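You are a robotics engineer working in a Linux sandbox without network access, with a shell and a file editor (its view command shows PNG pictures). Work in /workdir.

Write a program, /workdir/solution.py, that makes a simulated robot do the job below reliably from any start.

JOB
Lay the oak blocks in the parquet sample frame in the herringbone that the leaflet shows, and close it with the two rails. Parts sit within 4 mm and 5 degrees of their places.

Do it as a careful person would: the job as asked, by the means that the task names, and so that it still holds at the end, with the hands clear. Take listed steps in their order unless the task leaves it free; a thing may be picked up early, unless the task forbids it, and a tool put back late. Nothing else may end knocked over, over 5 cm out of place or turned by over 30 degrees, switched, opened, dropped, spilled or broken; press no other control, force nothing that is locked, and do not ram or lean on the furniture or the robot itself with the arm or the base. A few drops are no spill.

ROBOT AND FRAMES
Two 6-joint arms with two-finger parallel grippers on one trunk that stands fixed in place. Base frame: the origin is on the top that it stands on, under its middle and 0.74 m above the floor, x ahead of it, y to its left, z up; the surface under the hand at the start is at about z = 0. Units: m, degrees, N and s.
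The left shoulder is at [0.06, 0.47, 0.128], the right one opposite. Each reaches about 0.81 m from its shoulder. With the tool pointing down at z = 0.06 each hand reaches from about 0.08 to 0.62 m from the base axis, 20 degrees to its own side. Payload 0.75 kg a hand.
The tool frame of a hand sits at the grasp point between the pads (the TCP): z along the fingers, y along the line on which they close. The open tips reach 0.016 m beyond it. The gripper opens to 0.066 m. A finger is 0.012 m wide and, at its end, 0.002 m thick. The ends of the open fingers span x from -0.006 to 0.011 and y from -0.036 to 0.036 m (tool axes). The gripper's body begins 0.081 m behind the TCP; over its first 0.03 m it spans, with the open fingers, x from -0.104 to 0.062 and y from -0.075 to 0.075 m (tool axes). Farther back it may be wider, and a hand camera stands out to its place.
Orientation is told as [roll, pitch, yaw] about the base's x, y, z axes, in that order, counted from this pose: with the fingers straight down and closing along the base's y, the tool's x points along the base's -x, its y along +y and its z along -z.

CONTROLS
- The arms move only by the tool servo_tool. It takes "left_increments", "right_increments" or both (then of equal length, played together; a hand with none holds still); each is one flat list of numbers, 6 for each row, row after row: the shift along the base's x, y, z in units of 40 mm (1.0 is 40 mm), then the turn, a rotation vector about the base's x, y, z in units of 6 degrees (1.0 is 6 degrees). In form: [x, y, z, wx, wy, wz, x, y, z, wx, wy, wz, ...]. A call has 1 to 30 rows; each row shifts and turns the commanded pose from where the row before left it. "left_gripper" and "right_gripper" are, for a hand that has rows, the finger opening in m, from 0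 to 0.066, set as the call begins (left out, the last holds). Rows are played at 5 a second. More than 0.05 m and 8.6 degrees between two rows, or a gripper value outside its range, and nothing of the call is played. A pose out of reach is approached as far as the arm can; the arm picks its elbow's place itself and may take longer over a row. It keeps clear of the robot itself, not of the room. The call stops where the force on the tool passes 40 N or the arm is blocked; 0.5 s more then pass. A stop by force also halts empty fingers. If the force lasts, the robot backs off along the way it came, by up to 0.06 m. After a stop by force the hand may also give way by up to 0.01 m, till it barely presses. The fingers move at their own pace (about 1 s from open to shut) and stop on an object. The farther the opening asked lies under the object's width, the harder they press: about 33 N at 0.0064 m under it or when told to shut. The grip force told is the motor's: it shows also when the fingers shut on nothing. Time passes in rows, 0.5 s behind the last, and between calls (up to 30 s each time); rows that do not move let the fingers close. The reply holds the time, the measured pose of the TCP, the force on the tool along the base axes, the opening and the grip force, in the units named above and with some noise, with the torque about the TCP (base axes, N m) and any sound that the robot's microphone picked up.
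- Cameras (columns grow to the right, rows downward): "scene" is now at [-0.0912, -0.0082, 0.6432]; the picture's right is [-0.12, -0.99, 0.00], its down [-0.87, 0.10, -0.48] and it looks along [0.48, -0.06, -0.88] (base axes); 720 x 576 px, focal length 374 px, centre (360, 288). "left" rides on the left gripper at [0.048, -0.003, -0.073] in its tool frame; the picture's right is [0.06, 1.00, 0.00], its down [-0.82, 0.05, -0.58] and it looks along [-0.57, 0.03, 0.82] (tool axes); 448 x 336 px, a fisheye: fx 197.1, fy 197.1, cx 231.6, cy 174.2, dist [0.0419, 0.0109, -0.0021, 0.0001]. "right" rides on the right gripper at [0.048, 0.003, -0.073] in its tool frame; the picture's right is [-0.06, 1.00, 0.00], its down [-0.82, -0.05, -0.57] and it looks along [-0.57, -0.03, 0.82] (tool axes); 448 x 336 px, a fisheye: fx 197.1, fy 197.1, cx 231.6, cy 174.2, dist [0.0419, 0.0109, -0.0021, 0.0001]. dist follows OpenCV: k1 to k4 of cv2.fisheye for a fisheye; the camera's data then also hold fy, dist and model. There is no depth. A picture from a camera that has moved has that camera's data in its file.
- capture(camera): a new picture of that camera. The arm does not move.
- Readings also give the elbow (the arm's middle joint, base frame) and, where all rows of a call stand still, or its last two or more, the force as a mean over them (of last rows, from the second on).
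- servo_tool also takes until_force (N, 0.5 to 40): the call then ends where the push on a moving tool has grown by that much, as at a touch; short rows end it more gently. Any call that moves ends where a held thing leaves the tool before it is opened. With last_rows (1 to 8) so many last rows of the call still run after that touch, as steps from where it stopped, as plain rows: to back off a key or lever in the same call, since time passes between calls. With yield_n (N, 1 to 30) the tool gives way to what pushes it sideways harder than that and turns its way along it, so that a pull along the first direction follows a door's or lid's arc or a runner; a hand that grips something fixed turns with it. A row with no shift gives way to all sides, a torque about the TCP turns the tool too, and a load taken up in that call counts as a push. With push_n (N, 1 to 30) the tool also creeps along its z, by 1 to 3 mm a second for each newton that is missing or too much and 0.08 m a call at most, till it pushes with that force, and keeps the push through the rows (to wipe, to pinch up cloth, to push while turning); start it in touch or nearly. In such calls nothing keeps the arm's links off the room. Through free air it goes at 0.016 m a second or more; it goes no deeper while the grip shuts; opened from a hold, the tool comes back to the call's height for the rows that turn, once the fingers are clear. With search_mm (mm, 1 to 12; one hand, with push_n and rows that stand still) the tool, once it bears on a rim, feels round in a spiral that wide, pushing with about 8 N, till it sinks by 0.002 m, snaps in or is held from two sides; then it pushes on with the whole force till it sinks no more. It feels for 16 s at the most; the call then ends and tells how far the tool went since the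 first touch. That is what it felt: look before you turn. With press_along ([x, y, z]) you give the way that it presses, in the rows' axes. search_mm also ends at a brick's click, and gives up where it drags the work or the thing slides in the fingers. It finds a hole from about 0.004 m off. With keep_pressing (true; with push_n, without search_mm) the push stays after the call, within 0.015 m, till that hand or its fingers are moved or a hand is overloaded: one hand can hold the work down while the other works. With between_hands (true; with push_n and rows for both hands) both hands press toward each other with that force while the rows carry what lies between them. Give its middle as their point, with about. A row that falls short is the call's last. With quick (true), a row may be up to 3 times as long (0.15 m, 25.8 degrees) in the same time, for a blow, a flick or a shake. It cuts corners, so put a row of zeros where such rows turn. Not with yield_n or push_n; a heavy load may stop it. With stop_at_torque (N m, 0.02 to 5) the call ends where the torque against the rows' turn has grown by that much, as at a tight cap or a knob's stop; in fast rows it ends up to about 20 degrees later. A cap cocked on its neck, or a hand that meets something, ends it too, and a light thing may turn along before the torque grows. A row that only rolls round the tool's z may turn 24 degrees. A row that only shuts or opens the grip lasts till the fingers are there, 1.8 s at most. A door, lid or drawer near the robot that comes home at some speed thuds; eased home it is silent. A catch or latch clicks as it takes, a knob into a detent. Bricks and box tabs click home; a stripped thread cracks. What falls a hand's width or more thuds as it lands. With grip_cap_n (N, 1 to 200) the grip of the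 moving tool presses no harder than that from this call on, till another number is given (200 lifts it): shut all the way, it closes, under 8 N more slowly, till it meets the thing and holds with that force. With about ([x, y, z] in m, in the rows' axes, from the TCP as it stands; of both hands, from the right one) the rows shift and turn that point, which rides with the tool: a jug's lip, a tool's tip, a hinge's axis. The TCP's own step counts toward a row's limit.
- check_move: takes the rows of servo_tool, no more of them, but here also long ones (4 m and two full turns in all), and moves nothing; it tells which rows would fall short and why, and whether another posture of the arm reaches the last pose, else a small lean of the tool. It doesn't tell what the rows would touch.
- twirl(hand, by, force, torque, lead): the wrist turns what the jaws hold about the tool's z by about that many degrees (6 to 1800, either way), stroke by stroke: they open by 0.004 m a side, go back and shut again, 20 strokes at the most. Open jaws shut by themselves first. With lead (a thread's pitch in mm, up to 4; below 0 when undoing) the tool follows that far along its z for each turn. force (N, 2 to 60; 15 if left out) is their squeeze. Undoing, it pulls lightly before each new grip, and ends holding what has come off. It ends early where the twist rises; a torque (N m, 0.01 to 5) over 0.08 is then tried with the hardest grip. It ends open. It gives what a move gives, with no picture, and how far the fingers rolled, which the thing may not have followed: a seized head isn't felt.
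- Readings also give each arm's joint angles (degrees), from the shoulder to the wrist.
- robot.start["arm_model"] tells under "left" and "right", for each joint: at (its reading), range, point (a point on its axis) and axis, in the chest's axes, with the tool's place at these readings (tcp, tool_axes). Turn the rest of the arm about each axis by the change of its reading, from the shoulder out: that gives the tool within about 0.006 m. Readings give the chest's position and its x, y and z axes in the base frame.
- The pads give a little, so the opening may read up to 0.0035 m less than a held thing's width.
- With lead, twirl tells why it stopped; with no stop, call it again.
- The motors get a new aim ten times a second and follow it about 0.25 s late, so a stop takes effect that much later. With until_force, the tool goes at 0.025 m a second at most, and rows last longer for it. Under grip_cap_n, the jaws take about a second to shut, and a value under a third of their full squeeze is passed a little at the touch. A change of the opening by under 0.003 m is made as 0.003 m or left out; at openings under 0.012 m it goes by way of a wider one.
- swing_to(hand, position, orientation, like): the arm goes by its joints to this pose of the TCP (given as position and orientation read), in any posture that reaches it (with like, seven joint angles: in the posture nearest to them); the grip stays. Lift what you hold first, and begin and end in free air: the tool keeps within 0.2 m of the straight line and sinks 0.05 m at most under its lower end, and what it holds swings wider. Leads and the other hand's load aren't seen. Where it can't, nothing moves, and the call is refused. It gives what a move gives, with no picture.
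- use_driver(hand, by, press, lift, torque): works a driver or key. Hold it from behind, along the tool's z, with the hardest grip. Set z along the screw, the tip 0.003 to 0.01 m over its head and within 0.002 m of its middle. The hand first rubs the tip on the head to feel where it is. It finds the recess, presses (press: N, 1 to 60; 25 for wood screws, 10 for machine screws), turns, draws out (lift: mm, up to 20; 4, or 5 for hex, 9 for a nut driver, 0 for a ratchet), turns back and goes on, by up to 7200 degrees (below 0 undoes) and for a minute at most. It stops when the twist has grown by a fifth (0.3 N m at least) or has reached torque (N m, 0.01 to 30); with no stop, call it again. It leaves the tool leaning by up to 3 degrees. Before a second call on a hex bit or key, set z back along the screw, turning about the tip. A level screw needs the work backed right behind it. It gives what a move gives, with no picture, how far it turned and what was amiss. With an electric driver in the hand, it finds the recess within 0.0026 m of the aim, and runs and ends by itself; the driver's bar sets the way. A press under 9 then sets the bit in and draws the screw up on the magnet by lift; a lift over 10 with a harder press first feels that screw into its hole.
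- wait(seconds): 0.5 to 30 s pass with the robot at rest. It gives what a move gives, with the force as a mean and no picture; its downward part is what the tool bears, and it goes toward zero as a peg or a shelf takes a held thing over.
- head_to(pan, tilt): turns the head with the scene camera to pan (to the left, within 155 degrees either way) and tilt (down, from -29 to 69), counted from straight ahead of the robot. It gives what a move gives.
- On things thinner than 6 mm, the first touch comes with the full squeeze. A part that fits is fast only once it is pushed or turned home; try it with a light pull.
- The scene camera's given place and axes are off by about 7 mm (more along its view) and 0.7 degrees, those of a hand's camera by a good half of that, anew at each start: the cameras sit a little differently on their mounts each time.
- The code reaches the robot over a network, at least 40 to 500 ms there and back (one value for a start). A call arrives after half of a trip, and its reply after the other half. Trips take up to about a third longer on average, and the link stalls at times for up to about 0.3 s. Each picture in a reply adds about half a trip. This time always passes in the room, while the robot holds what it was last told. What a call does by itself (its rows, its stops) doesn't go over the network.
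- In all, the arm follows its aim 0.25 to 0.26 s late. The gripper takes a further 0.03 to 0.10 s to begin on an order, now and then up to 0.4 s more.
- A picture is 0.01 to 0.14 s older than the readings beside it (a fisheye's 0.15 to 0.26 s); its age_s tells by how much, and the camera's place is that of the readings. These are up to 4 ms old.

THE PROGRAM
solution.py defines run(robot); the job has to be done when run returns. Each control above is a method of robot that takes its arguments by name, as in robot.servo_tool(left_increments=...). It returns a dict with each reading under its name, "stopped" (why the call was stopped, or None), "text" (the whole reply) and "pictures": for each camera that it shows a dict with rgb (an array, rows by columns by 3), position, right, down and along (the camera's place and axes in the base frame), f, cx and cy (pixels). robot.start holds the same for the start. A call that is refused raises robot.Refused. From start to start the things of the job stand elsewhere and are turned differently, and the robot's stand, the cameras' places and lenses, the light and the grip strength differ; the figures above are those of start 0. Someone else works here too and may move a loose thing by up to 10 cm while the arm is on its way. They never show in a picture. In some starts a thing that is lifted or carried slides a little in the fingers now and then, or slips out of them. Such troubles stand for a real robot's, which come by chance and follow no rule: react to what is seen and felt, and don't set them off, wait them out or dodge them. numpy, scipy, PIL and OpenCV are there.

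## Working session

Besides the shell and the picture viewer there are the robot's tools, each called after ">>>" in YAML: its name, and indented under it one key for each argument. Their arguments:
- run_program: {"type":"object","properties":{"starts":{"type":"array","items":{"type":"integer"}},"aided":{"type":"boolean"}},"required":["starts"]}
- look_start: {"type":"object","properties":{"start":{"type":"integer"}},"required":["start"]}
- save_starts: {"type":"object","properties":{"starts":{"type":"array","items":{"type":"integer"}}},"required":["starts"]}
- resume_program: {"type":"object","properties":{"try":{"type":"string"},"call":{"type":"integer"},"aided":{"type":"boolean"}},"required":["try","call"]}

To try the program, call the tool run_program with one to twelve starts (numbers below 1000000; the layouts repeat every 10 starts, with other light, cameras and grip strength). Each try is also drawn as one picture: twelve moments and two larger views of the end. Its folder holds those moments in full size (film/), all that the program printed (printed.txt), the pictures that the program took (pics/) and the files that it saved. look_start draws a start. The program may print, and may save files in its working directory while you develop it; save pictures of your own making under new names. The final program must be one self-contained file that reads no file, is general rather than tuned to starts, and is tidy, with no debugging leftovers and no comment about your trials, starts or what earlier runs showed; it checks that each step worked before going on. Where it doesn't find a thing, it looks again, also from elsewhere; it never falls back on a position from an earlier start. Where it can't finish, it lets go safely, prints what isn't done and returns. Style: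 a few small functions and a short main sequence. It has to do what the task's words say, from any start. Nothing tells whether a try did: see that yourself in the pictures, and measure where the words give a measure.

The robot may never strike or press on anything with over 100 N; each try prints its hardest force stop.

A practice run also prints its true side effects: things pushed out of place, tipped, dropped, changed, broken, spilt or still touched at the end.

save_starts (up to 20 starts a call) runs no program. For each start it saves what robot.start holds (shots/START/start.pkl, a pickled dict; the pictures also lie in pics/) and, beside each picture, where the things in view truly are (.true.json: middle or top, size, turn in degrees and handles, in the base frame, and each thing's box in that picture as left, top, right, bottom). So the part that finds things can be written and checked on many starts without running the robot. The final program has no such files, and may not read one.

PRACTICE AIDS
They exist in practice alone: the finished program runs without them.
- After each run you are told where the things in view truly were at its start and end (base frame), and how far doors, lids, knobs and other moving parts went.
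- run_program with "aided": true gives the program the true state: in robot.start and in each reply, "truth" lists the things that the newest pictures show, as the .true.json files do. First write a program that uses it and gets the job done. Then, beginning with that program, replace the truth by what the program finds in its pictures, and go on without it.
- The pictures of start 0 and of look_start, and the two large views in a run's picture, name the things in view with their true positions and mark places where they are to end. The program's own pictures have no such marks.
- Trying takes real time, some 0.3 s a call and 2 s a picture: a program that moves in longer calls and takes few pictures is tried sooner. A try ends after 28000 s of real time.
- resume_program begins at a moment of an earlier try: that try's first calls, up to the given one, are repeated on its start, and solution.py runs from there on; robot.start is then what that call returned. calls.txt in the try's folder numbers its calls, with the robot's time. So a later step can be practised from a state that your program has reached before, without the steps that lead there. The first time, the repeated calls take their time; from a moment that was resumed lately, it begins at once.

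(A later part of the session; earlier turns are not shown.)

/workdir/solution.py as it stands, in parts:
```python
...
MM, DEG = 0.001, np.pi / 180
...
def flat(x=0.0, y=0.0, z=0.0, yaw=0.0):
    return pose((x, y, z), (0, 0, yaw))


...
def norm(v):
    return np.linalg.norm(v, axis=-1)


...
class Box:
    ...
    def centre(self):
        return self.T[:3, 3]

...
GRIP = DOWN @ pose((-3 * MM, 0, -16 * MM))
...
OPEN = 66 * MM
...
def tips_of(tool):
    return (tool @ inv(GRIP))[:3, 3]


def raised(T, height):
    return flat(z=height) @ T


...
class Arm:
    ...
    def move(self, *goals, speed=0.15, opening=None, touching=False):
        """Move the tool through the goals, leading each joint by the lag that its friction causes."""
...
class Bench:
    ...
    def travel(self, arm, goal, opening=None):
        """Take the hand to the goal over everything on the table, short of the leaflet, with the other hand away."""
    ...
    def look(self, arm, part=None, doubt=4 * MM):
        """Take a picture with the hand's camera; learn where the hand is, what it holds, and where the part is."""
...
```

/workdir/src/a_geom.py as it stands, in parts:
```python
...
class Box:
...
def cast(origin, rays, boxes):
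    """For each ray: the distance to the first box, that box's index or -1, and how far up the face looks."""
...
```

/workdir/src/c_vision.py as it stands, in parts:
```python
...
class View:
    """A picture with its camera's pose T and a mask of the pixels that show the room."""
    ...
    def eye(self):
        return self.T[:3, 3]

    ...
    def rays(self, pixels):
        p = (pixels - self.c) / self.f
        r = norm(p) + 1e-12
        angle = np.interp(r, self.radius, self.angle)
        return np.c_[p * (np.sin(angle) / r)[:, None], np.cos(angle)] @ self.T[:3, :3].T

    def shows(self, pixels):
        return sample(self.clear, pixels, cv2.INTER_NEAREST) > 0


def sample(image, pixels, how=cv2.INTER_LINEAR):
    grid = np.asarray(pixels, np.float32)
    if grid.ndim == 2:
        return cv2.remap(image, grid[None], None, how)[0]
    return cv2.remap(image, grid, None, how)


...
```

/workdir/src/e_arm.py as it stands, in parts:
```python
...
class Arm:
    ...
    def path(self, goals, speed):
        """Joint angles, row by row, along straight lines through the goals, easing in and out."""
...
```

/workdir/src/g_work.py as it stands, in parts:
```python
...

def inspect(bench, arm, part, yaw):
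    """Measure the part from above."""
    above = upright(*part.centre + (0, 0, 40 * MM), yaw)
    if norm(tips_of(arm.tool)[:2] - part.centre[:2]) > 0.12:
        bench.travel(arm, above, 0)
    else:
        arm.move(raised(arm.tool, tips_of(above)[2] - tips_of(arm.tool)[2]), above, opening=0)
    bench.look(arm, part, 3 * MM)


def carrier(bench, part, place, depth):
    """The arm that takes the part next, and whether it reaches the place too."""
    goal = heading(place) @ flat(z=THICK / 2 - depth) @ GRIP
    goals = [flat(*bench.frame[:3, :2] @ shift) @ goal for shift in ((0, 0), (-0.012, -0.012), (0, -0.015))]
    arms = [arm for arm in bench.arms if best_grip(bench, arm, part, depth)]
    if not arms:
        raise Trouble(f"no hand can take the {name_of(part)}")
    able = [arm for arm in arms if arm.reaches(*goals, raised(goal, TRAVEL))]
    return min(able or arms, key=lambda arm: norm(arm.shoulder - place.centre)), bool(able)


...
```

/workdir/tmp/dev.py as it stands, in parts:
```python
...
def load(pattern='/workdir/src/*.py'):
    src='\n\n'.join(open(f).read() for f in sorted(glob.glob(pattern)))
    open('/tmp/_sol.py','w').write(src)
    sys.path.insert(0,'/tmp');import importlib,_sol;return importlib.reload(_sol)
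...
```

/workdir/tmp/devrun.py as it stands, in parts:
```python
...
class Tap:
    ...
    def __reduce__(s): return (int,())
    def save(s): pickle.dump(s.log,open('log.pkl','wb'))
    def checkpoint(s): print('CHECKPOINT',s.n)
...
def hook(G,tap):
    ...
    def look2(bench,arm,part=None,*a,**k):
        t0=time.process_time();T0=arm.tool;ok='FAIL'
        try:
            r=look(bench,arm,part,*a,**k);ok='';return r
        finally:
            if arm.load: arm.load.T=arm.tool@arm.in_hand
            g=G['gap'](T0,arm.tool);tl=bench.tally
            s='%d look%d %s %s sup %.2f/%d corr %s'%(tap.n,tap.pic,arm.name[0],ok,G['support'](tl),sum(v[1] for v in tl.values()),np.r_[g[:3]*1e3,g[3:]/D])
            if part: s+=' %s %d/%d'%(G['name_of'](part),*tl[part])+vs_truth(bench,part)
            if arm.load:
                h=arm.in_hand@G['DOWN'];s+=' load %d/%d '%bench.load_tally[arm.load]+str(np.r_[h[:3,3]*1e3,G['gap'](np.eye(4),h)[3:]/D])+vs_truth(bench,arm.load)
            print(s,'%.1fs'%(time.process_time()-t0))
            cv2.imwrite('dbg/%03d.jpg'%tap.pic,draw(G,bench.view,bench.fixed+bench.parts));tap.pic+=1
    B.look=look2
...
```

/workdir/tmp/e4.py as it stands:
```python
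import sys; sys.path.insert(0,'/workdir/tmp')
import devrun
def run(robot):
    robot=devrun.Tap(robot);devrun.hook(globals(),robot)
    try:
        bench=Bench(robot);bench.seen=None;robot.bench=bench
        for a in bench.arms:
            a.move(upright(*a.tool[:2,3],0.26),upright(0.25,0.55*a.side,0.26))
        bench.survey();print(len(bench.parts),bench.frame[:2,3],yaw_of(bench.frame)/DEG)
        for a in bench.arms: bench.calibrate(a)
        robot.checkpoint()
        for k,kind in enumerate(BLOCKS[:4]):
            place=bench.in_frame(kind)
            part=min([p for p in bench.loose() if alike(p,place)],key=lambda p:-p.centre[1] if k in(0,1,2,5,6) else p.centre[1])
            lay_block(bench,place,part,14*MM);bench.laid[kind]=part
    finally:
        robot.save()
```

>>> run_program:
  starts: [1]
  aided: true

```text
start 1: the program crashed; ended at 141 s after 75 calls; force stops 0; side effects: none; picture: runs/007_start1/film.png
truly, at the start (base frame, m): long light oak block middle [0.251, 0.305, 0.01], turned -8.0 degrees; long light oak block middle [0.263, -0.289, 0.01], turned 3.0 degrees; long light oak block middle [0.265, 0.37, 0.01], turned 0.0 degrees; square light oak block middle [0.406, 0.357, 0.01], turned 6.0 degrees; square dark oak block middle [0.415, -0.42, 0.01], turned -13.0 degrees; long light oak block middle [0.231, -0.35, 0.01], turned 1.0 degrees; long dark oak block middle [0.259, 0.465, 0.01], turned -21.0 degrees; short dark oak block middle [0.41, 0.277, 0.01], turned -37.0 degrees; short dark oak block middle [0.384, -0.351, 0.01], turned 0.0 degrees; long dark oak block middle [0.261, -0.465, 0.01], turned 28.0 degrees; square dark oak block middle [0.379, 0.478, 0.01], turned 34.0 degrees; long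 dark oak block middle [0.43, -0.283, 0.01], turned -1.0 degrees; short frame rail middle [0.238, 0.222, 0.01], turned 3.0 degrees; long frame rail middle [0.32, -0.211, 0.01], turned 6.0 degrees
truly, at the end (base frame, m): long light oak block middle [0.251, 0.305, 0.01], turned -8.0 degrees; long light oak block middle [0.263, -0.289, 0.01], turned 3.0 degrees; long light oak block middle [0.265, 0.37, 0.01], turned 0.0 degrees; square light oak block middle [0.406, 0.357, 0.01], turned 6.0 degrees; square dark oak block middle [0.415, -0.42, 0.01], turned -13.0 degrees; long light oak block middle [0.231, -0.35, 0.01], turned 1.0 degrees; long dark oak block middle [0.337, 0.124, 0.022], turned 0.0 degrees; short dark oak block middle [0.41, 0.277, 0.01], turned -37.0 degrees; short dark oak block middle [0.384, -0.351, 0.01], turned 0.0 degrees; long dark oak block middle [0.261, -0.465, 0.01], turned 28.0 degrees; square dark oak block middle [0.379, 0.478, 0.01], turned 34.0 degrees; long dark oak block middle [0.43, -0.283, 0.01], turned -1.0 degrees; short frame rail middle [0.238, 0.222, 0.01], turned 3.0 degrees; long frame rail middle [0.32, -0.211, 0.01], turned 6.0 degrees; parquet leaflet middle [0.596, 0.061, 0.133], turned -96.0 degrees
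14 [0.4 0.2] -0.041200658423746025
8 look0 l  sup 0.93/383 corr [ 5.7  7.  -3.1  0.4 -2.  -1.6] 0.1s
   mount True [-0.3  4.2  3.5] [-0.1 -0.  -0.1]
14 look1 l  sup 0.94/348 corr [-0.2  0.6 -1.1 -0.   0.   0. ] 0.1s
18 look2 l  sup 0.82/276 corr [-0.6 -0.1 -0.3  0.  -0.1 -0.1] 0.1s
22 look3 l  sup 0.92/346 corr [-0.4  0.2 -0.1  0.1  0.  -0.1] 0.1s
26 look4 l  sup 0.89/425 corr [ 0.  -0.5  0.8 -0.1 -0.  -0. ] 0.1s
33 look5 r  sup 0.98/428 corr [2.  9.1 1.6 0.1 0.7 1.2] 0.2s
   mount True [1.6 1.4 1.5] [-0.   0.1  0.1]
39 look6 r  sup 0.97/287 corr [-0.5 -0.2 -0.5 -0.   0.2 -0.1] 0.1s
43 look7 r  sup 0.98/286 corr [-0.6 -0.9 -0.1  0.3  0.3  0. ] 0.1s
47 look8 r  sup 0.99/319 corr [ 0.7 -0.2 -0.1  0.2 -0.1 -0.1] 0.1s
51 look9 r  sup 0.98/446 corr [ 0.1  0.3  0.5  0.1 -0.1  0. ] 0.1s
CHECKPOINT 51
57 look10 l  sup 1.00/403 corr [2.1 4.  1.4 0.2 0.  0.2] long dark block 129/129 est-true [-1.2  2.9  0.   0.1] 0.2s
63 look11 l  sup 0.98/155 corr [ 0.   0.4  0.6  0.   0.  -0. ] load 97/109 [ 2.6  0.4 11.8 -0.1 -0.2  0.3] est-true [-1.1  2.6  0.8 -0.2] 0.1s
67 look12 l  sup 0.96/203 corr [-0.3 -0.3  0.3 -0.1 -0.  -0. ] load 102/112 [ 3.1  0.  11.9 -0.3  0.2  0.4] est-true [-0.3 -0.6 -0.5 -0.3] TRUE-PLACE [ 0.5 -0.5 33.   0. ] 0.1s
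75 look13 l FAIL sup 0.79/441 corr [-0.  -0.1 -0.  -0.  -0.   0. ] long dark block 25/80 est-true [-0.4 -0.6 -0.   0. ] TRUE-PLACE [ -4.5 -12.5   0.    0. ] 0.2s
Traceback (most recent call last):
  File "solution.py", line 1055, in run
    lay_block(bench,place,part,14*MM);bench.laid[kind]=part
    ~~~~~~~~~^^^^^^^^^^^^^^^^^^^^^^^^
  File "solution.py", line 1035, in lay_block
    inspect(bench, arm, part, yaw)
    ~~~~~~~^^^^^^^^^^^^^^^^^^^^^^^
  File "solution.py", line 993, in inspect
    bench.look(arm, part, 3 * MM)
    ~~~~~~~~~~^^^^^^^^^^^^^^^^^^^
  File "/workdir/tmp/devrun.py", line 53, in look2
    r=look(bench,arm,part,*a,**k);ok='';return r
  File "solution.py", line 818, in look
    raise Trouble(f"the {arm.name} camera does not show {'the ' + name_of(part) if part else 'what it should'}")
<run_path>.Trouble: the left camera does not show the long dark block
```

```bash
cd /workdir; cat tmp/grid.py; python tmp/grid.py tmp/a.png 2 0.9 runs/007_start1/dbg/01[0-3].jpg
```

```text
import cv2, numpy as np, sys
# usage: grid.py out cols scale [rot] files...
out,cols,sc=sys.argv[1],int(sys.argv[2]),float(sys.argv[3]); fs=sys.argv[4:]
rot=False
if fs[0]=='rot': rot=True; fs=fs[1:]
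ims=[]
for f in fs:
    im=cv2.imread(f)
    if rot: im=im[::-1,::-1].copy()
    im=cv2.resize(im,None,fx=sc,fy=sc,interpolation=cv2.INTER_CUBIC if sc>1 else cv2.INTER_AREA)
    cv2.putText(im,f.split('/')[-1][:-4],(3,14),0,0.5,(0,255,255),1)
    ims.append(im)
h=max(i.shape[0] for i in ims);w=max(i.shape[1] for i in ims)
ims=[np.pad(i,((0,h-i.shape[0]),(0,w-i.shape[1]),(0,0))) for i in ims]
while len(ims)%cols: ims.append(np.zeros_like(ims[0]))
cv2.imwrite(out,np.vstack([np.hstack(ims[i:i+cols]) for i in range(0,len(ims),cols)]))
```

View /workdir/tmp/a.png

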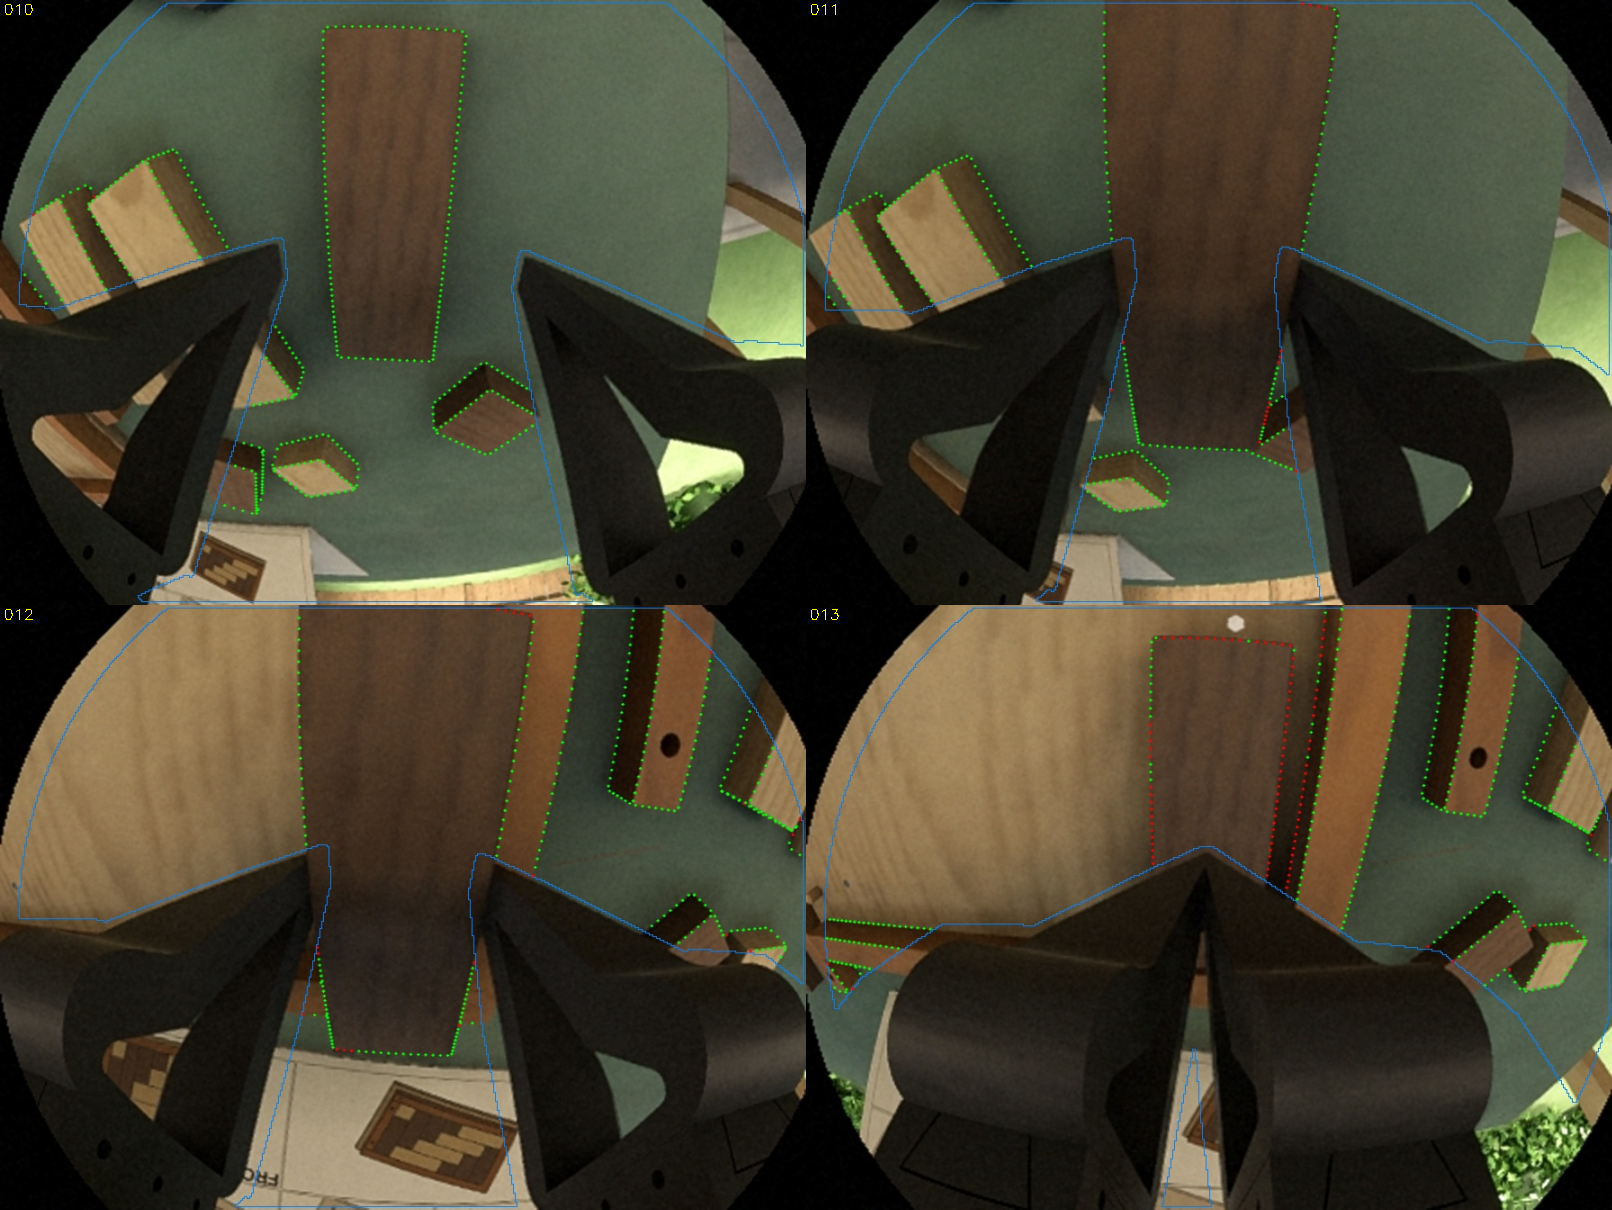

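```bash
cd /workdir; python - <<'E'
p='src/g_work.py';s=open(p).read()
old=s[s.index('def inspect('):s.index('def carrier(')]
new='''def inspect(bench, arm, part, yaw):
    """Measure the part from above."""
    above = flat(*part.centre, yaw) @ flat(-15 * MM, 0, 50 * MM) @ GRIP
    if norm(tips_of(arm.tool)[:2] - part.centre[:2]) > 0.12:
        bench.travel(arm, above, OPEN)
    else:
        arm.move(raised(arm.tool, tips_of(above)[2] - tips_of(arm.tool)[2]), above, opening=OPEN)
    bench.look(arm, part, 3 * MM)


'''
s=s.replace(old,new);open(p,'w').write(s)
p='tmp/devrun.py';s=open(p).read()
s=s.replace('''            r=look(bench,arm,part,*a,**k);ok='';return r
''','''            r=look(bench,arm,part,*a,**k);ok='';return r
        except G['Trouble']:
            if not getattr(tap,'lenient',0) or part is None or part.centre[2]<.015: raise
''').replace("s.pic=0","s.pic=0;s.lenient=0;s.looks=[]").replace("pickle.dump(s.log,open('log.pkl','wb'))","pickle.dump(s.log,open('log.pkl','wb'));pickle.dump(s.looks,open('looks.pkl','wb'))")
s=s.replace('''            cv2.imwrite('dbg''','''            v=bench.view;tap.looks.append(dict(n=tap.n,T=v.T,clear=np.packbits(v.clear),frame=bench.frame,arm=arm.name,boxes=[(b.wood,b.size,b.T) for b in bench.fixed+bench.parts],part=(bench.fixed+bench.parts).index(part) if part else None,load=(bench.fixed+bench.parts).index(arm.load) if arm.load else None))
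            cv2.imwrite('dbg''')
open(p,'w').write(s)
p='tmp/e4.py';s=open(p).read()
s=s.replace("BLOCKS[:4]","BLOCKS").replace("robot.checkpoint()","robot.checkpoint();robot.lenient=1").replace("14*MM","14*MM if k<11 else 9*MM")
open(p,'w').write(s)
E
cat src/*.py tmp/e4.py > solution.py
```

```text
(no output)
```

>>> run_program:
  starts: [1,4]
  aided: true

```text
start 1: the program crashed; ended at 521 s after 294 calls; force stops 0; side effects: parquet block0 is still touched; picture: runs/008_start1/film.png
truly, at the start (base frame, m): long light oak block middle [0.251, 0.305, 0.01], turned -8.0 degrees; long light oak block middle [0.263, -0.289, 0.01], turned 3.0 degrees; long light oak block middle [0.265, 0.37, 0.01], turned 0.0 degrees; square light oak block middle [0.406, 0.357, 0.01], turned 6.0 degrees; square dark oak block middle [0.415, -0.42, 0.01], turned -13.0 degrees; long light oak block middle [0.231, -0.35, 0.01], turned 1.0 degrees; long dark oak block middle [0.259, 0.465, 0.01], turned -21.0 degrees; short dark oak block middle [0.41, 0.277, 0.01], turned -37.0 degrees; short dark oak block middle [0.384, -0.351, 0.01], turned 0.0 degrees; long dark oak block middle [0.261, -0.465, 0.01], turned 28.0 degrees; square dark oak block middle [0.379, 0.478, 0.01], turned 34.0 degrees; long dark oak block middle [0.43, -0.283, 0.01], turned -1.0 degrees; short frame rail middle [0.238, 0.222, 0.01], turned 3.0 degrees; long frame rail middle [0.32, -0.211, 0.01], turned 6.0 degrees
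truly, at the end (base frame, m): long light oak block middle [0.237, 0.087, 0.029], turned 90.0 degrees; long light oak block middle [0.342, 0.011, 0.022], turned 90.0 degrees; long light oak block middle [0.299, 0.052, 0.022], turned 90.0 degrees; square dark oak block middle [0.415, -0.42, 0.01], turned -13.0 degrees; long light oak block middle [0.383, -0.03, 0.022], turned 90.0 degrees; long dark oak block middle [0.341, 0.136, 0.022], turned 0.0 degrees; short dark oak block middle [0.362, 0.095, 0.022], turned 0.0 degrees; short dark oak block middle [0.384, -0.351, 0.01], turned 0.0 degrees; long dark oak block middle [0.261, -0.465, 0.01], turned 28.0 degrees; square dark oak block middle [0.383, 0.053, 0.022], turned 0.0 degrees; long dark oak block middle [0.43, -0.283, 0.01], turned -1.0 degrees; short frame rail middle [0.238, 0.222, 0.01], turned 3.0 degrees; long frame rail middle [0.32, -0.211, 0.01], turned 6.0 degrees; parquet leaflet middle [0.596, 0.061, 0.133], turned -96.0 degrees
2 look32 r  sup 0.97/206 corr [ 0.3  0.1  0.2  0.  -0.   0. ] load 48/50 [ 2.5  0.4 10.4 -0.1 -0.2 -0.1] est-true [-0.5 -0.2 -0.8 -0.1] TRUE-PLACE [ 1.5  1.5 32.   0. ] tilt 1 0.1s
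221 look33 r  sup 0.89/459 corr [-0.2 -0.5  0.1 -0.  -0.  -0. ] long light block 11/11 est-true [-0.3 -0.7  0.   0.4] TRUE-PLACE [-13.5  -3.5   0.    0. ] 0.2s
235 look34 r  sup 0.94/410 corr [ 0.1  0.4 -0.  -0.  -0.   0. ] long light block 27/27 est-true [-0.5 -0.5  0.   0.6] TRUE-PLACE [0.5 0.5 0.  0. ] 0.2s
242 look35 l  sup 0.97/399 corr [-0.6  0.8 -0.7  0.   0.2  0.1] long light block 128/128 est-true [-1.   1.2  0.   0.2] 0.1s
248 look36 l  sup 0.89/213 corr [ 0.1  0.3  0.5 -0.   0.   0. ] load 113/120 [ 1.3  0.1 11.3 -0.2 -0.2 -0. ] est-true [-0.6  1.8  1.   0.4] 0.1s
252 look37 l  sup 0.97/280 corr [ 0.1  0.1 -0.3  0.   0.   0. ] load 48/51 [-0.8 -0.1 11.5 -0.2  0.3  0.2] est-true [-0.2  1.3 -0.6  0.2] TRUE-PLACE [ 0.5  0.5 31.   0. ] tilt 1 0.2s
260 look38 l  sup 0.88/456 corr [-0.   0.1  0.1 -0.  -0.  -0.1] long light block 12/12 est-true [-0.1  0.1  0.   0.3] TRUE-PLACE [-12.5  -6.5   0.    0. ] 0.2s
   settle 4 True [-1.3 -1.2 -1.4 -0.   0.1 -0.1]
276 look39 l  sup 0.96/538 corr [ 0.  0.  0. -0.  0. -0.] long light block 56/56 est-true [-0.1 -0.1  0.  -0.2] TRUE-PLACE [-0.5 -0.5  0.   0. ] 0.2s
280 look40 l  sup 0.96/424 corr [ 0.2 -0.  -1.5  0.3  0.2 -0.2] long light block 132/132 est-true [-0.3  1.5  0.   0.1] 0.1s
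286 look41 l  sup 0.97/205 corr [ 0.2  0.1  0.3  0.   0.  -0. ] load 103/110 [ 2.6  0.1 10.7 -0.   0.  -0.1] est-true [ 1.9  1.6  0.4 -0.6] 0.1s
290 look42 l  sup 0.97/219 corr [-0.2 -0.2 -0.3 -0.1 -0.   0. ] load 57/61 [ 2.   0.3 11.5 -0.  -0.6 -0.1] est-true [-0.2  0.7 -0.7  0.2] TRUE-PLACE [-0.5 -1.5 33.   0. ] 0.2s
Traceback (most recent call last):
  File "solution.py", line 1055, in run
    lay_block(bench,place,part,14*MM if k<11 else 9*MM);bench.laid[kind]=part
    ~~~~~~~~~^^^^^^^^^^^^^^^^^^^^^^^^^^^^^^^^^^^^^^^^^^
  File "solution.py", line 1033, in lay_block
    set_down(arm, *landing(bench, arm, place))
    ~~~~~~~~^^^^^^^^^^^^^^^^^^^^^^^^^^^^^^^^^^
  File "solution.py", line 946, in set_down
    raise Trouble(f"the {name_of(part)} did not go all the way down")
<run_path>.Trouble: the long light block did not go all the way down

start 4: the program crashed; ended at 491 s after 301 calls; force stops 0; side effects: parquet block0 is still touched; picture: runs/008_start4/film.png
truly, at the start (base frame, m): long light oak block middle [0.231, 0.293, 0.01], turned -9.0 degrees; long light oak block middle [0.254, -0.272, 0.01], turned 3.0 degrees; long light oak block middle [0.22, 0.386, 0.01], turned 2.0 degrees; square light oak block middle [0.442, 0.38, 0.01], turned 17.0 degrees; square dark oak block middle [0.463, -0.431, 0.01], turned -14.0 degrees; long light oak block middle [0.199, -0.362, 0.01], turned -3.0 degrees; long dark oak block middle [0.262, 0.474, 0.01], turned -11.0 degrees; short dark oak block middle [0.383, 0.288, 0.01], turned -20.0 degrees; short dark oak block middle [0.373, -0.351, 0.01], turned 7.0 degrees; long dark oak block middle [0.239, -0.438, 0.01], turned -5.0 degrees; square dark oak block middle [0.512, 0.432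, 0.01], turned 3.0 degrees; long dark oak block middle [0.429, -0.28, 0.01], turned 9.0 degrees; short frame rail middle [0.286, 0.22, 0.01], turned 0.0 degrees; long frame rail middle [0.399, -0.21, 0.01], turned 0.0 degrees
truly, at the end (base frame, m): long light oak block middle [0.237, 0.086, 0.029], turned 90.0 degrees; long light oak block middle [0.342, 0.011, 0.022], turned 90.0 degrees; long light oak block middle [0.298, 0.053, 0.022], turned 89.0 degrees; square dark oak block middle [0.463, -0.431, 0.01], turned -14.0 degrees; long light oak block middle [0.383, -0.03, 0.022], turned 90.0 degrees; long dark oak block middle [0.341, 0.136, 0.022], turned 0.0 degrees; short dark oak block middle [0.362, 0.095, 0.022], turned 0.0 degrees; short dark oak block middle [0.373, -0.351, 0.01], turned 7.0 degrees; long dark oak block middle [0.239, -0.438, 0.01], turned -5.0 degrees; square dark oak block middle [0.383, 0.053, 0.022], turned 0.0 degrees; long dark oak block middle [0.429, -0.28, 0.01], turned 9.0 degrees; short frame rail middle [0.286, 0.22, 0.01], turned 0.0 degrees; long frame rail middle [0.399, -0.21, 0.01], turned 0.0 degrees; parquet leaflet middle [0.595, 0.044, 0.133], turned -98.0 degrees
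look32 r  sup 0.97/224 corr [-0.1 -0.   0.1  0.   0.   0.1] load 45/47 [ 3.8 -0.8  9.4  0.1  0.5  0.7] est-true [-0.1  0.6 -0.2 -0.2] TRUE-PLACE [ 0.5  0.5 34.   0. ] tilt 1 0.1s
224 look33 r  sup 0.86/490 corr [-0.3  0.1  0.2 -0.  -0.  -0.1] long light block 12/12 est-true [-0.5 -0.8  0.   0.1] TRUE-PLACE [-11.5  -4.5   0.    0. ] 0.1s
238 look34 r  sup 0.95/429 corr [-0.3  0.4  0.1 -0.  -0.  -0.1] long light block 27/27 est-true [-0.3 -0.1  0.   0.8] TRUE-PLACE [0.5 0.5 0.  0. ] 0.1s
245 look35 l  sup 0.99/327 corr [-0.   0.3 -0.5 -0.1  0.   0.1] long light block 129/129 est-true [-2.   1.3  0.  -0.2] 0.1s
251 look36 l  sup 0.98/200 corr [-0.1  0.1  0.5 -0.1 -0.1  0. ] load 101/104 [ 1.3 -0.3 10.  -0.1 -0.1  0. ] est-true [-0.5  1.6  0.1  0.1] 0.1s
256 look37 l  sup 0.97/295 corr [ 0.2 -0.   0.2 -0.1 -0.   0. ] load 43/46 [ 1.6 -0.5 10.  -0.1  0.5  0.4] est-true [-0.5  1.5 -1.  -0.2] TRUE-PLACE [ 0.5 -1.5 34.   0. ] 0.1s
266 look38 l  sup 0.86/531 corr [ 0.2 -0.   0.1 -0.  -0.  -0.1] long light block 11/11 est-true [0.1 0.  0.  0.4] TRUE-PLACE [-11.5  -6.5   0.    0. ] 0.3s
   settle 4 True [-0.7 -1.1  0.7 -0.4  0.1 -0.2]
283 look39 l  sup 0.96/570 corr [ 0.1  0.1  0.  -0.   0.   0. ] long light block 57/57 est-true [ 0.4 -0.9  0.   0.6] TRUE-PLACE [-1.5  0.5  0.  -1. ] 0.2s
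287 look40 l  sup 0.98/438 corr [ 0.6  0.  -0.4  0.1  0.  -0.2] long light block 130/130 est-true [-0.3  1.1  0.   0. ] 0.2s
293 look41 l  sup 0.97/166 corr [ 0.4 -0.3  0.5  0.   0.   0. ] load 103/105 [ 0.8 -0.2 10.7 -0.1 -0.1  0.2] est-true [ 1.3  1.6  0.  -0.4] 0.1s
297 look42 l  sup 0.99/221 corr [-0.5 -0.4 -0.5 -0.1 -0.1 -0. ] load 54/57 [ 0.9 -0.5 10.9 -0.1 -0.4  0.5] est-true [-0.1  0.8 -1.5 -0.2] TRUE-PLACE [ 0.5 -2.5 34.   0. ] tilt 1 0.1s
Traceback (most recent call last):
  File "solution.py", line 1055, in run
    lay_block(bench,place,part,14*MM if k<11 else 9*MM);bench.laid[kind]=part
    ~~~~~~~~~^^^^^^^^^^^^^^^^^^^^^^^^^^^^^^^^^^^^^^^^^^
  File "solution.py", line 1033, in lay_block
    set_down(arm, *landing(bench, arm, place))
    ~~~~~~~~^^^^^^^^^^^^^^^^^^^^^^^^^^^^^^^^^^
  File "solution.py", line 946, in set_down
    raise Trouble(f"the {name_of(part)} did not go all the way down")
<run_path>.Trouble: the long light block did not go all the way down
```

```bash
cd /workdir; cut -c1-220 runs/008_start1/printed.txt | sed -n 14,45p; python tmp/grid.py tmp/a.png 3 0.7 runs/008_start1/dbg/0{13,14,23,24,27,28,29,38,39}.jpg
```

```text
CHECKPOINT 51
57 look10 l  sup 0.98/410 corr [2.6 3.9 1.6 0.2 0.1 0.2] long dark block 128/128 est-true [-1.3  3.   0.   0. ] 0.1s
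63 look11 l  sup 0.97/156 corr [ 0.2  0.4  0.7  0.  -0.  -0. ] load 105/114 [ 2.2 -0.1 12.  -0.1 -0.4  0. ] est-true [-0.5  2.4  0.2  0.1] 0.1s
67 look12 l  sup 0.98/204 corr [-0.4 -0.4  0.3 -0.1  0.1  0. ] load 101/115 [ 2.5  0.1 11.8 -0.2 -0.   0.1] est-true [ 0.1  0.  -0.5 -0.3] TRUE-PLACE [ 0.5 -0.5 34.   0. ] 0.1s
75 look13 l FAIL sup 0.81/452 corr [-0.1  0.1  0.  -0.   0.  -0. ] long dark block 55/114 est-true [-0.9  0.   0.   0.1] TRUE-PLACE [ -3.5 -12.5   0.    0. ] 0.1s
87 look14 l  sup 0.86/456 corr [ 0.5  0.2 -0.2  0.   0.1  0.1] long dark block 74/116 est-true [0.4 0.6 0.  0. ] TRUE-PLACE [-0.5 -0.5  0.   0. ] 0.2s
91 look15 l  sup 0.95/383 corr [ 0.2 -0.1  0.6  0.1 -0.  -0. ] short dark block 125/125 est-true [ 0.6  1.5  0.  -0.1] 0.1s
98 look16 l  sup 0.92/247 corr [ 0.1 -0.1  0.6 -0.  -0.1 -0.1] load 151/153 [ 4.9  0.  12.5  0.  -0.1 -0. ] est-true [ 0.3  1.6  0.  -0.2] 0.1s
102 look17 l  sup 0.97/200 corr [-0.1 -0.4 -1.3  0.1 -0.  -0. ] load 78/88 [ 4.6 -0.1 13.  -0.1 -0.7 -0.1] est-true [ 0.2 -0.2 -1.4 -0.2] TRUE-PLACE [ 0.5 -1.5 33.   0. ] 0.1s
110 look18 l FAIL sup 0.78/513 corr [-0.4 -0.1  0.5 -0.1 -0.   0. ] short dark block 58/114 est-true [0.7 0.3 0.  0.1] TRUE-PLACE [ -5.5 -11.5   0.    0. ] 0.2s
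123 look19 l  sup 0.87/417 corr [-0.  -0.3  0.2 -0.   0.   0. ] short dark block 51/78 est-true [ 0.7 -0.5  0.   0.1] TRUE-PLACE [-0.5  0.5  0.   0. ] 0.1s
127 look20 l  sup 0.95/211 corr [ 0.2 -0.   0.   0.1 -0.1  0. ] square dark block 92/92 est-true [-0.1  3.8  0.   0.3] 0.1s
133 look21 l  sup 0.99/93 corr [ 0.2 -0.   0.2  0.1 -0.1 -0. ] load 77/108 [ 3.2 -0.2 11.1  0.1  0.1  0.3] est-true [-0.6  3.9  0.2 -0. ] 0.1s
137 look22 l  sup 0.93/169 corr [ 0.1 -0.3  0.1 -0.  -0.   0. ] load 35/88 [ 3.2 -0.2 11.1  0.1  0.1  0.3] est-true [ 0.4  0.7 -1.5  0.1] TRUE-PLACE [-0.5 -1.5 34.   0. ] 0.1s
145 look23 l FAIL sup 0.85/392 corr [-0.  -0.2 -0.  -0.   0.   0. ] square dark block 45/81 est-true [ 0.1  0.3  0.  -0.2] TRUE-PLACE [-12.5  -6.5   0.    0. ] 0.1s
159 look24 l  sup 0.91/318 corr [-0.1  0.   0.1  0.   0.1 -0. ] square dark block 46/67 est-true [ 0.6 -0.1  0.  -0.1] TRUE-PLACE [-0.5  0.5  0.   0. ] 0.2s
165 look25 r  sup 0.99/624 corr [-2.3 -1.2 -1.3 -0.2  0.   0.1] long light block 126/126 est-true [-0.4 -2.   0.  -0.6] 0.2s
171 look26 r  sup 0.96/376 corr [-0.1 -0.5  0.3 -0.  -0.   0. ] load 128/132 [ 2.5  0.4 10.8 -0.1 -0.3 -0.5] est-true [-1.  -1.7  0.9  0.3] 0.1s
175 look27 r  sup 0.96/136 corr [-0.4 -0.4  0.4  0.  -0.   0.1] load 81/82 [ 1.3  0.4 10.6 -0.2  0.2 -0.3] est-true [-0.3  0.2  0.5 -0.1] TRUE-PLACE [ 1.5  1.5 35.   0. ] 0.1s
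184 look28 r  sup 0.95/355 corr [ 0.  -0.4 -0.1  0.  -0.   0. ] long light block 10/10 est-true [ 0.3 -0.4  0.   0.3] TRUE-PLACE [-15.5  -6.5   0.    0. ] 0.1s
198 look29 r  sup 0.97/338 corr [-0.1  0.4  0.2  0.   0.   0. ] long light block 54/54 est-true [ 0.2 -1.3  0.   0.1] TRUE-PLACE [-0.5  1.5  0.   0. ] 0.1s
202 look30 r  sup 0.99/505 corr [ 0.1 -0.   0.1  0.  -0.   0. ] long light block 125/125 est-true [-0.1 -1.5  0.   0.3] 0.2s
208 look31 r  sup 0.97/262 corr [ 0.2 -0.   0.6  0.  -0.1 -0. ] load 124/132 [ 3.6  0.3 10.9 -0.1 -0.3 -0.2] est-true [-0.5 -2.1  0.4 -0.2] 0.1s
212 look32 r  sup 0.97/206 corr [ 0.3  0.1  0.2  0.  -0.   0. ] load 48/50 [ 2.5  0.4 10.4 -0.1 -0.2 -0.1] est-true [-0.5 -0.2 -0.8 -0.1] TRUE-PLACE [ 1.5  1.5 32.   0. ] tilt 1 0.1s
221 look33 r  sup 0.89/459 corr [-0.2 -0.5  0.1 -0.  -0.  -0. ] long light block 11/11 est-true [-0.3 -0.7  0.   0.4] TRUE-PLACE [-13.5  -3.5   0.    0. ] 0.2s
235 look34 r  sup 0.94/410 corr [ 0.1  0.4 -0.  -0.  -0.   0. ] long light block 27/27 est-true [-0.5 -0.5  0.   0.6] TRUE-PLACE [0.5 0.5 0.  0. ] 0.2s
242 look35 l  sup 0.97/399 corr [-0.6  0.8 -0.7  0.   0.2  0.1] long light block 128/128 est-true [-1.   1.2  0.   0.2] 0.1s
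248 look36 l  sup 0.89/213 corr [ 0.1  0.3  0.5 -0.   0.   0. ] load 113/120 [ 1.3  0.1 11.3 -0.2 -0.2 -0. ] est-true [-0.6  1.8  1.   0.4] 0.1s
252 look37 l  sup 0.97/280 corr [ 0.1  0.1 -0.3  0.   0.   0. ] load 48/51 [-0.8 -0.1 11.5 -0.2  0.3  0.2] est-true [-0.2  1.3 -0.6  0.2] TRUE-PLACE [ 0.5  0.5 31.   0. ] tilt 1 0.2s
260 look38 l  sup 0.88/456 corr [-0.   0.1  0.1 -0.  -0.  -0.1] long light block 12/12 est-true [-0.1  0.1  0.   0.3] TRUE-PLACE [-12.5  -6.5   0.    0. ] 0.2s
   settle 4 True [-1.3 -1.2 -1.4 -0.   0.1 -0.1]
276 look39 l  sup 0.96/538 corr [ 0.  0.  0. -0.  0. -0.] long light block 56/56 est-true [-0.1 -0.1  0.  -0.2] TRUE-PLACE [-0.5 -0.5  0.   0. ] 0.2s
```

View /workdir/tmp/a.png

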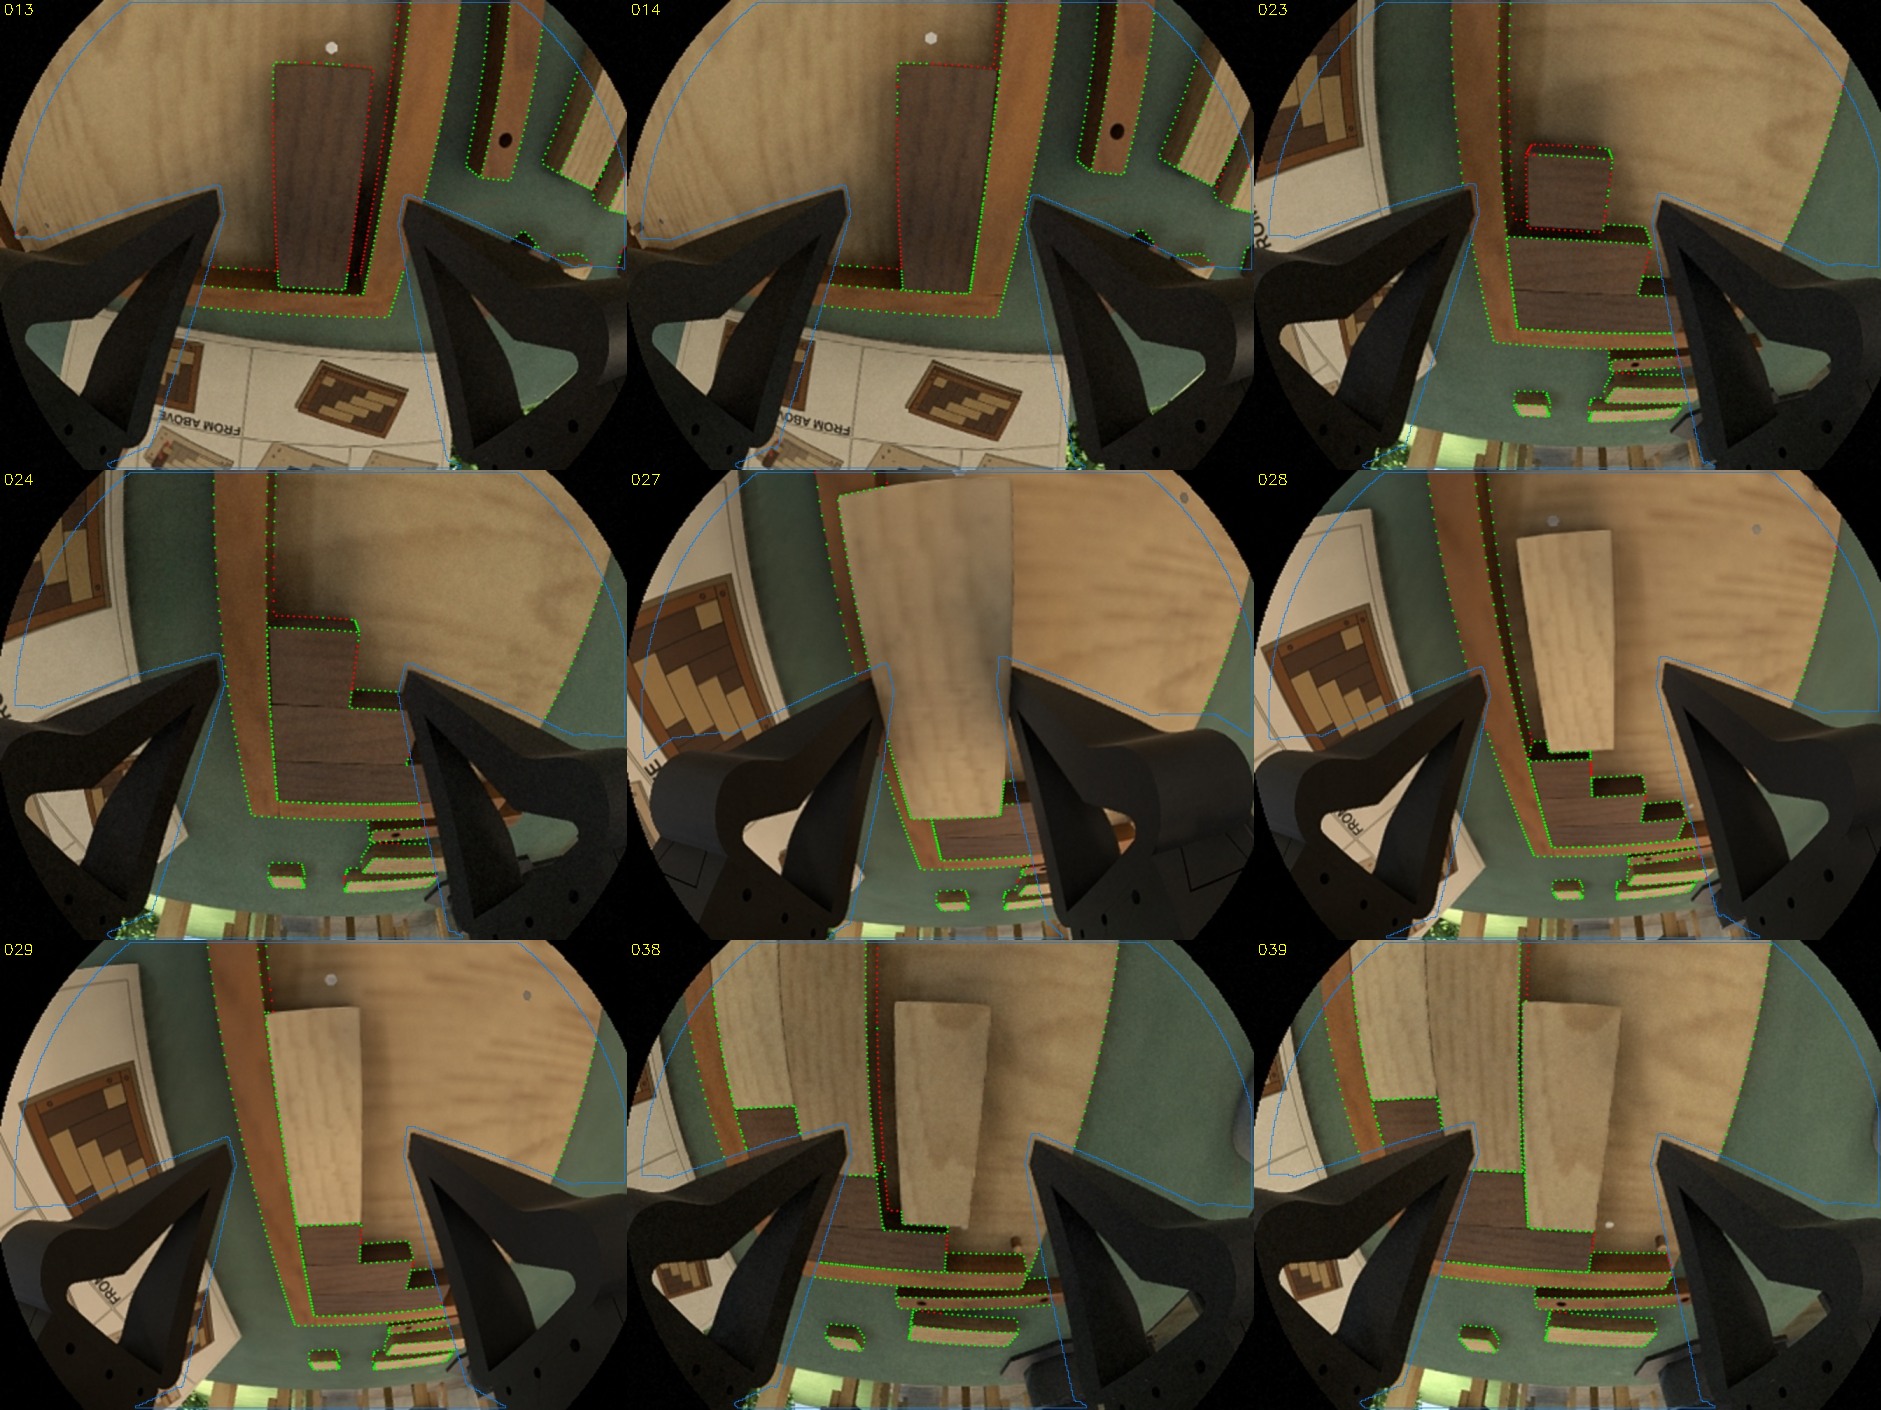

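```bash
cd /workdir; cat >> tmp/dev.py <<'E'
def looks_of(run):
    log=pickle.load(open(f'/workdir/runs/{run}/log.pkl','rb'));out=[]
    for L in pickle.load(open(f'/workdir/runs/{run}/looks.pkl','rb')):
        v=View(log[L['n']][2]['pictures'][L['arm']]);v.T=L['T'];v.clear=np.unpackbits(L['clear']).reshape(v.clear.shape)
        bs=[Box(*b) for b in L['boxes']];L['truth']=log[L['n']][2].get('truth')
        out.append((v,bs,L))
    return out
E
cat > tmp/an10.py <<'E'
import sys; sys.path.insert(0,'tmp')
from dev import *
rng=np.random.default_rng(0)
k=np.arange(64);zz=(k+.5)/64;SKY=np.c_[np.sqrt(1-zz**2)*np.cos(k*2.4),np.sqrt(1-zz**2)*np.sin(k*2.4),zz]
def hitany(P,D,boxes):
    h=np.zeros(len(P),bool)
    for b in boxes:
        R=b.T[:3,:3];o,d=(P-b.centre)@R,D@R+1e-12;r=b.size/2/np.abs(d);en=(-o/d-r).max(1);le=(-o/d+r).min(1);h|=(en<le)&(le>1e-4)
    return h
for run in sys.argv[1:]:
  for arm in('left','right'):
    rows=[]
    for v,bs,L in looks_of(run):
        if L['arm']!=arm or L['load'] is not None or L['n']<52: continue
        px=rng.uniform((0,0),(447,335),(1500,2));px=px[v.shows(px)]
        d,i,up=cast(v.eye,v.rays(px),bs);ok=np.ones(len(px),bool)
        for o in((2,0),(-2,0),(0,2),(0,-2)):
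            d2,i2,u2=cast(v.eye,v.rays(px+o),bs);ok&=(i2==i)&(np.abs(u2-up)<.1)
        r=v.rays(px);d=np.where(i<0,-v.eye[2]/np.minimum(r[:,2],-1e-3),d);ok&=d<0.22
        px,d,i,up,r=px[ok],d[ok],i[ok],up[ok],r[ok];P=v.eye+r*(d[:,None]-2e-4)
        free=~hitany(P.repeat(64,0),np.tile(SKY,(len(P),1)),bs).reshape(-1,64)
        ao=(free*SKY[:,2]).sum(1)/SKY[:,2].sum()
        rgb=sample(cv2.blur(v.rgb,(3,3)),px)
        for a in zip(i,up,ao,rgb): rows.append(((bs[a[0]].wood if a[0]>=0 else 'table'),a[1]>.5,a[2],*a[3]))
    print(run,arm)
    for w in('board','table','light','dark','rail'):
        for top in(True,False):
            R=np.array([r[2:] for r in rows if r[0]==w and r[1]==top])
            if not len(R): continue
            s=''
            for lo,hi in((0,.25),(.25,.45),(.45,.6),(.6,.75),(.75,.9),(.9,1.01)):
                m=R[(R[:,0]>=lo)&(R[:,0]<hi)]
                s+=' | %3d %3d %3d ±%2d'%(*np.median(m[:,1:],0),m[:,2].std()) if len(m)>5 else ' |                '
            print('%-6s %d'%(w,top),s)
E
python tmp/an10.py 008_start1 008_start4
```

```text
008_start1 left
board  1  |  23  14   4 ±13 |  47  35  22 ±11 |  83  64  40 ±12 |  92  72  48 ±21 | 118  95  64 ±15 | 152 125  84 ±10
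board  0  |                 |                 |  60  47  27 ± 9 |                 |                 |                
table  1  |                 |  37  41  31 ± 7 |  44  48  38 ± 8 |  55  63  49 ±10 |  67  77  60 ±10 |  78  92  73 ±13
light  1  |                 |                 |                 |                 |                 | 150 124  85 ±16
light  0  |                 |                 |  67  52  30 ±12 |                 |                 |                
dark   1  |                 |                 |                 |                 |                 |  81  60  43 ± 6
dark   0  |                 |  23  15   8 ± 8 |  42  30  17 ± 5 |                 |                 |                
rail   1  |                 |                 |                 |                 |                 | 117  78  45 ±12
rail   0  |                 |  36  21   8 ± 4 |  57  35  16 ± 8 |                 |                 |                
008_start1 right
board  1  |                 |  71  53  32 ± 6 |  86  66  43 ±12 | 111  85  55 ±12 | 140 107  71 ±13 | 165 131  88 ± 9
board  0  |                 |                 |  63  47  28 ± 3 |                 |                 |                
table  1  |                 |  39  41  31 ± 5 |  51  53  41 ± 9 |  64  68  53 ± 8 |  73  79  61 ±11 |  88  95  74 ±20
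light  1  |                 |                 |                 |                 |                 | 166 135  93 ±19
light  0  |                 |  70  52  31 ± 6 |                 |                 |                 |                
dark   1  |                 |                 |                 |                 |                 |  97  71  51 ± 6
dark   0  |                 |  30  18   7 ± 4 |  42  26  14 ± 6 |                 |                 |                
rail   1  |                 |                 |                 |                 |                 | 114  74  43 ±13
rail   0  |                 |                 |  70  44  22 ± 6 |                 |                 |                
008_start4 left
board  1  |  24  17   9 ± 7 |  37  29  17 ± 9 |  71  57  36 ±10 |  94  79  56 ±12 | 123 107  81 ±15 | 149 134 103 ±11
board  0  |                 |  47  39  26 ± 1 |                 |                 |                 |                
table  1  |                 |  29  35  30 ± 5 |  41  50  44 ±10 |  61  75  66 ±11 |  73  90  80 ±12 |  90 112 100 ±22
light  1  |                 |                 |                 |                 |                 | 167 151 116 ±16
light  0  |                 |                 |  80  72  53 ±24 |                 |                 |                
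dark   1  |                 |                 |                 |                 |                 |  90  73  59 ± 9
dark   0  |                 |  28  22  20 ± 6 |  32  25  20 ± 9 |                 |                 |                
rail   1  |                 |                 |                 |                 |                 | 137  97  63 ±11
rail   0  |                 |  34  23  13 ± 5 |  58  41  25 ±12 |                 |                 |                
008_start4 right
board  1  |  24  17   5 ± 6 |  28  19   9 ± 6 |  53  42  25 ±10 |  71  57  36 ± 9 |  96  81  59 ±10 | 117 102  78 ±10
board  0  |                 |                 |                 |                 |                 |                
table  1  |                 |                 |  33  39  35 ± 4 |  42  51  45 ± 7 |  54  65  55 ± 8 |  58  71  63 ±19
light  1  |                 |                 |                 |                 |                 | 140 125  97 ±12
light  0  |                 |                 |  48  40  25 ±10 |                 |                 |                
dark   1  |                 |                 |                 |                 |                 |  78  60  47 ± 5
dark   0  |                 |   9   4   2 ± 3 |  26  21  15 ± 8 |                 |                 |                
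rail   1  |                 |                 |                 |                 |                 | 111  76  47 ± 7
rail   0  |                 |                 |  40  26  17 ± 8 |                 |                 |                
```

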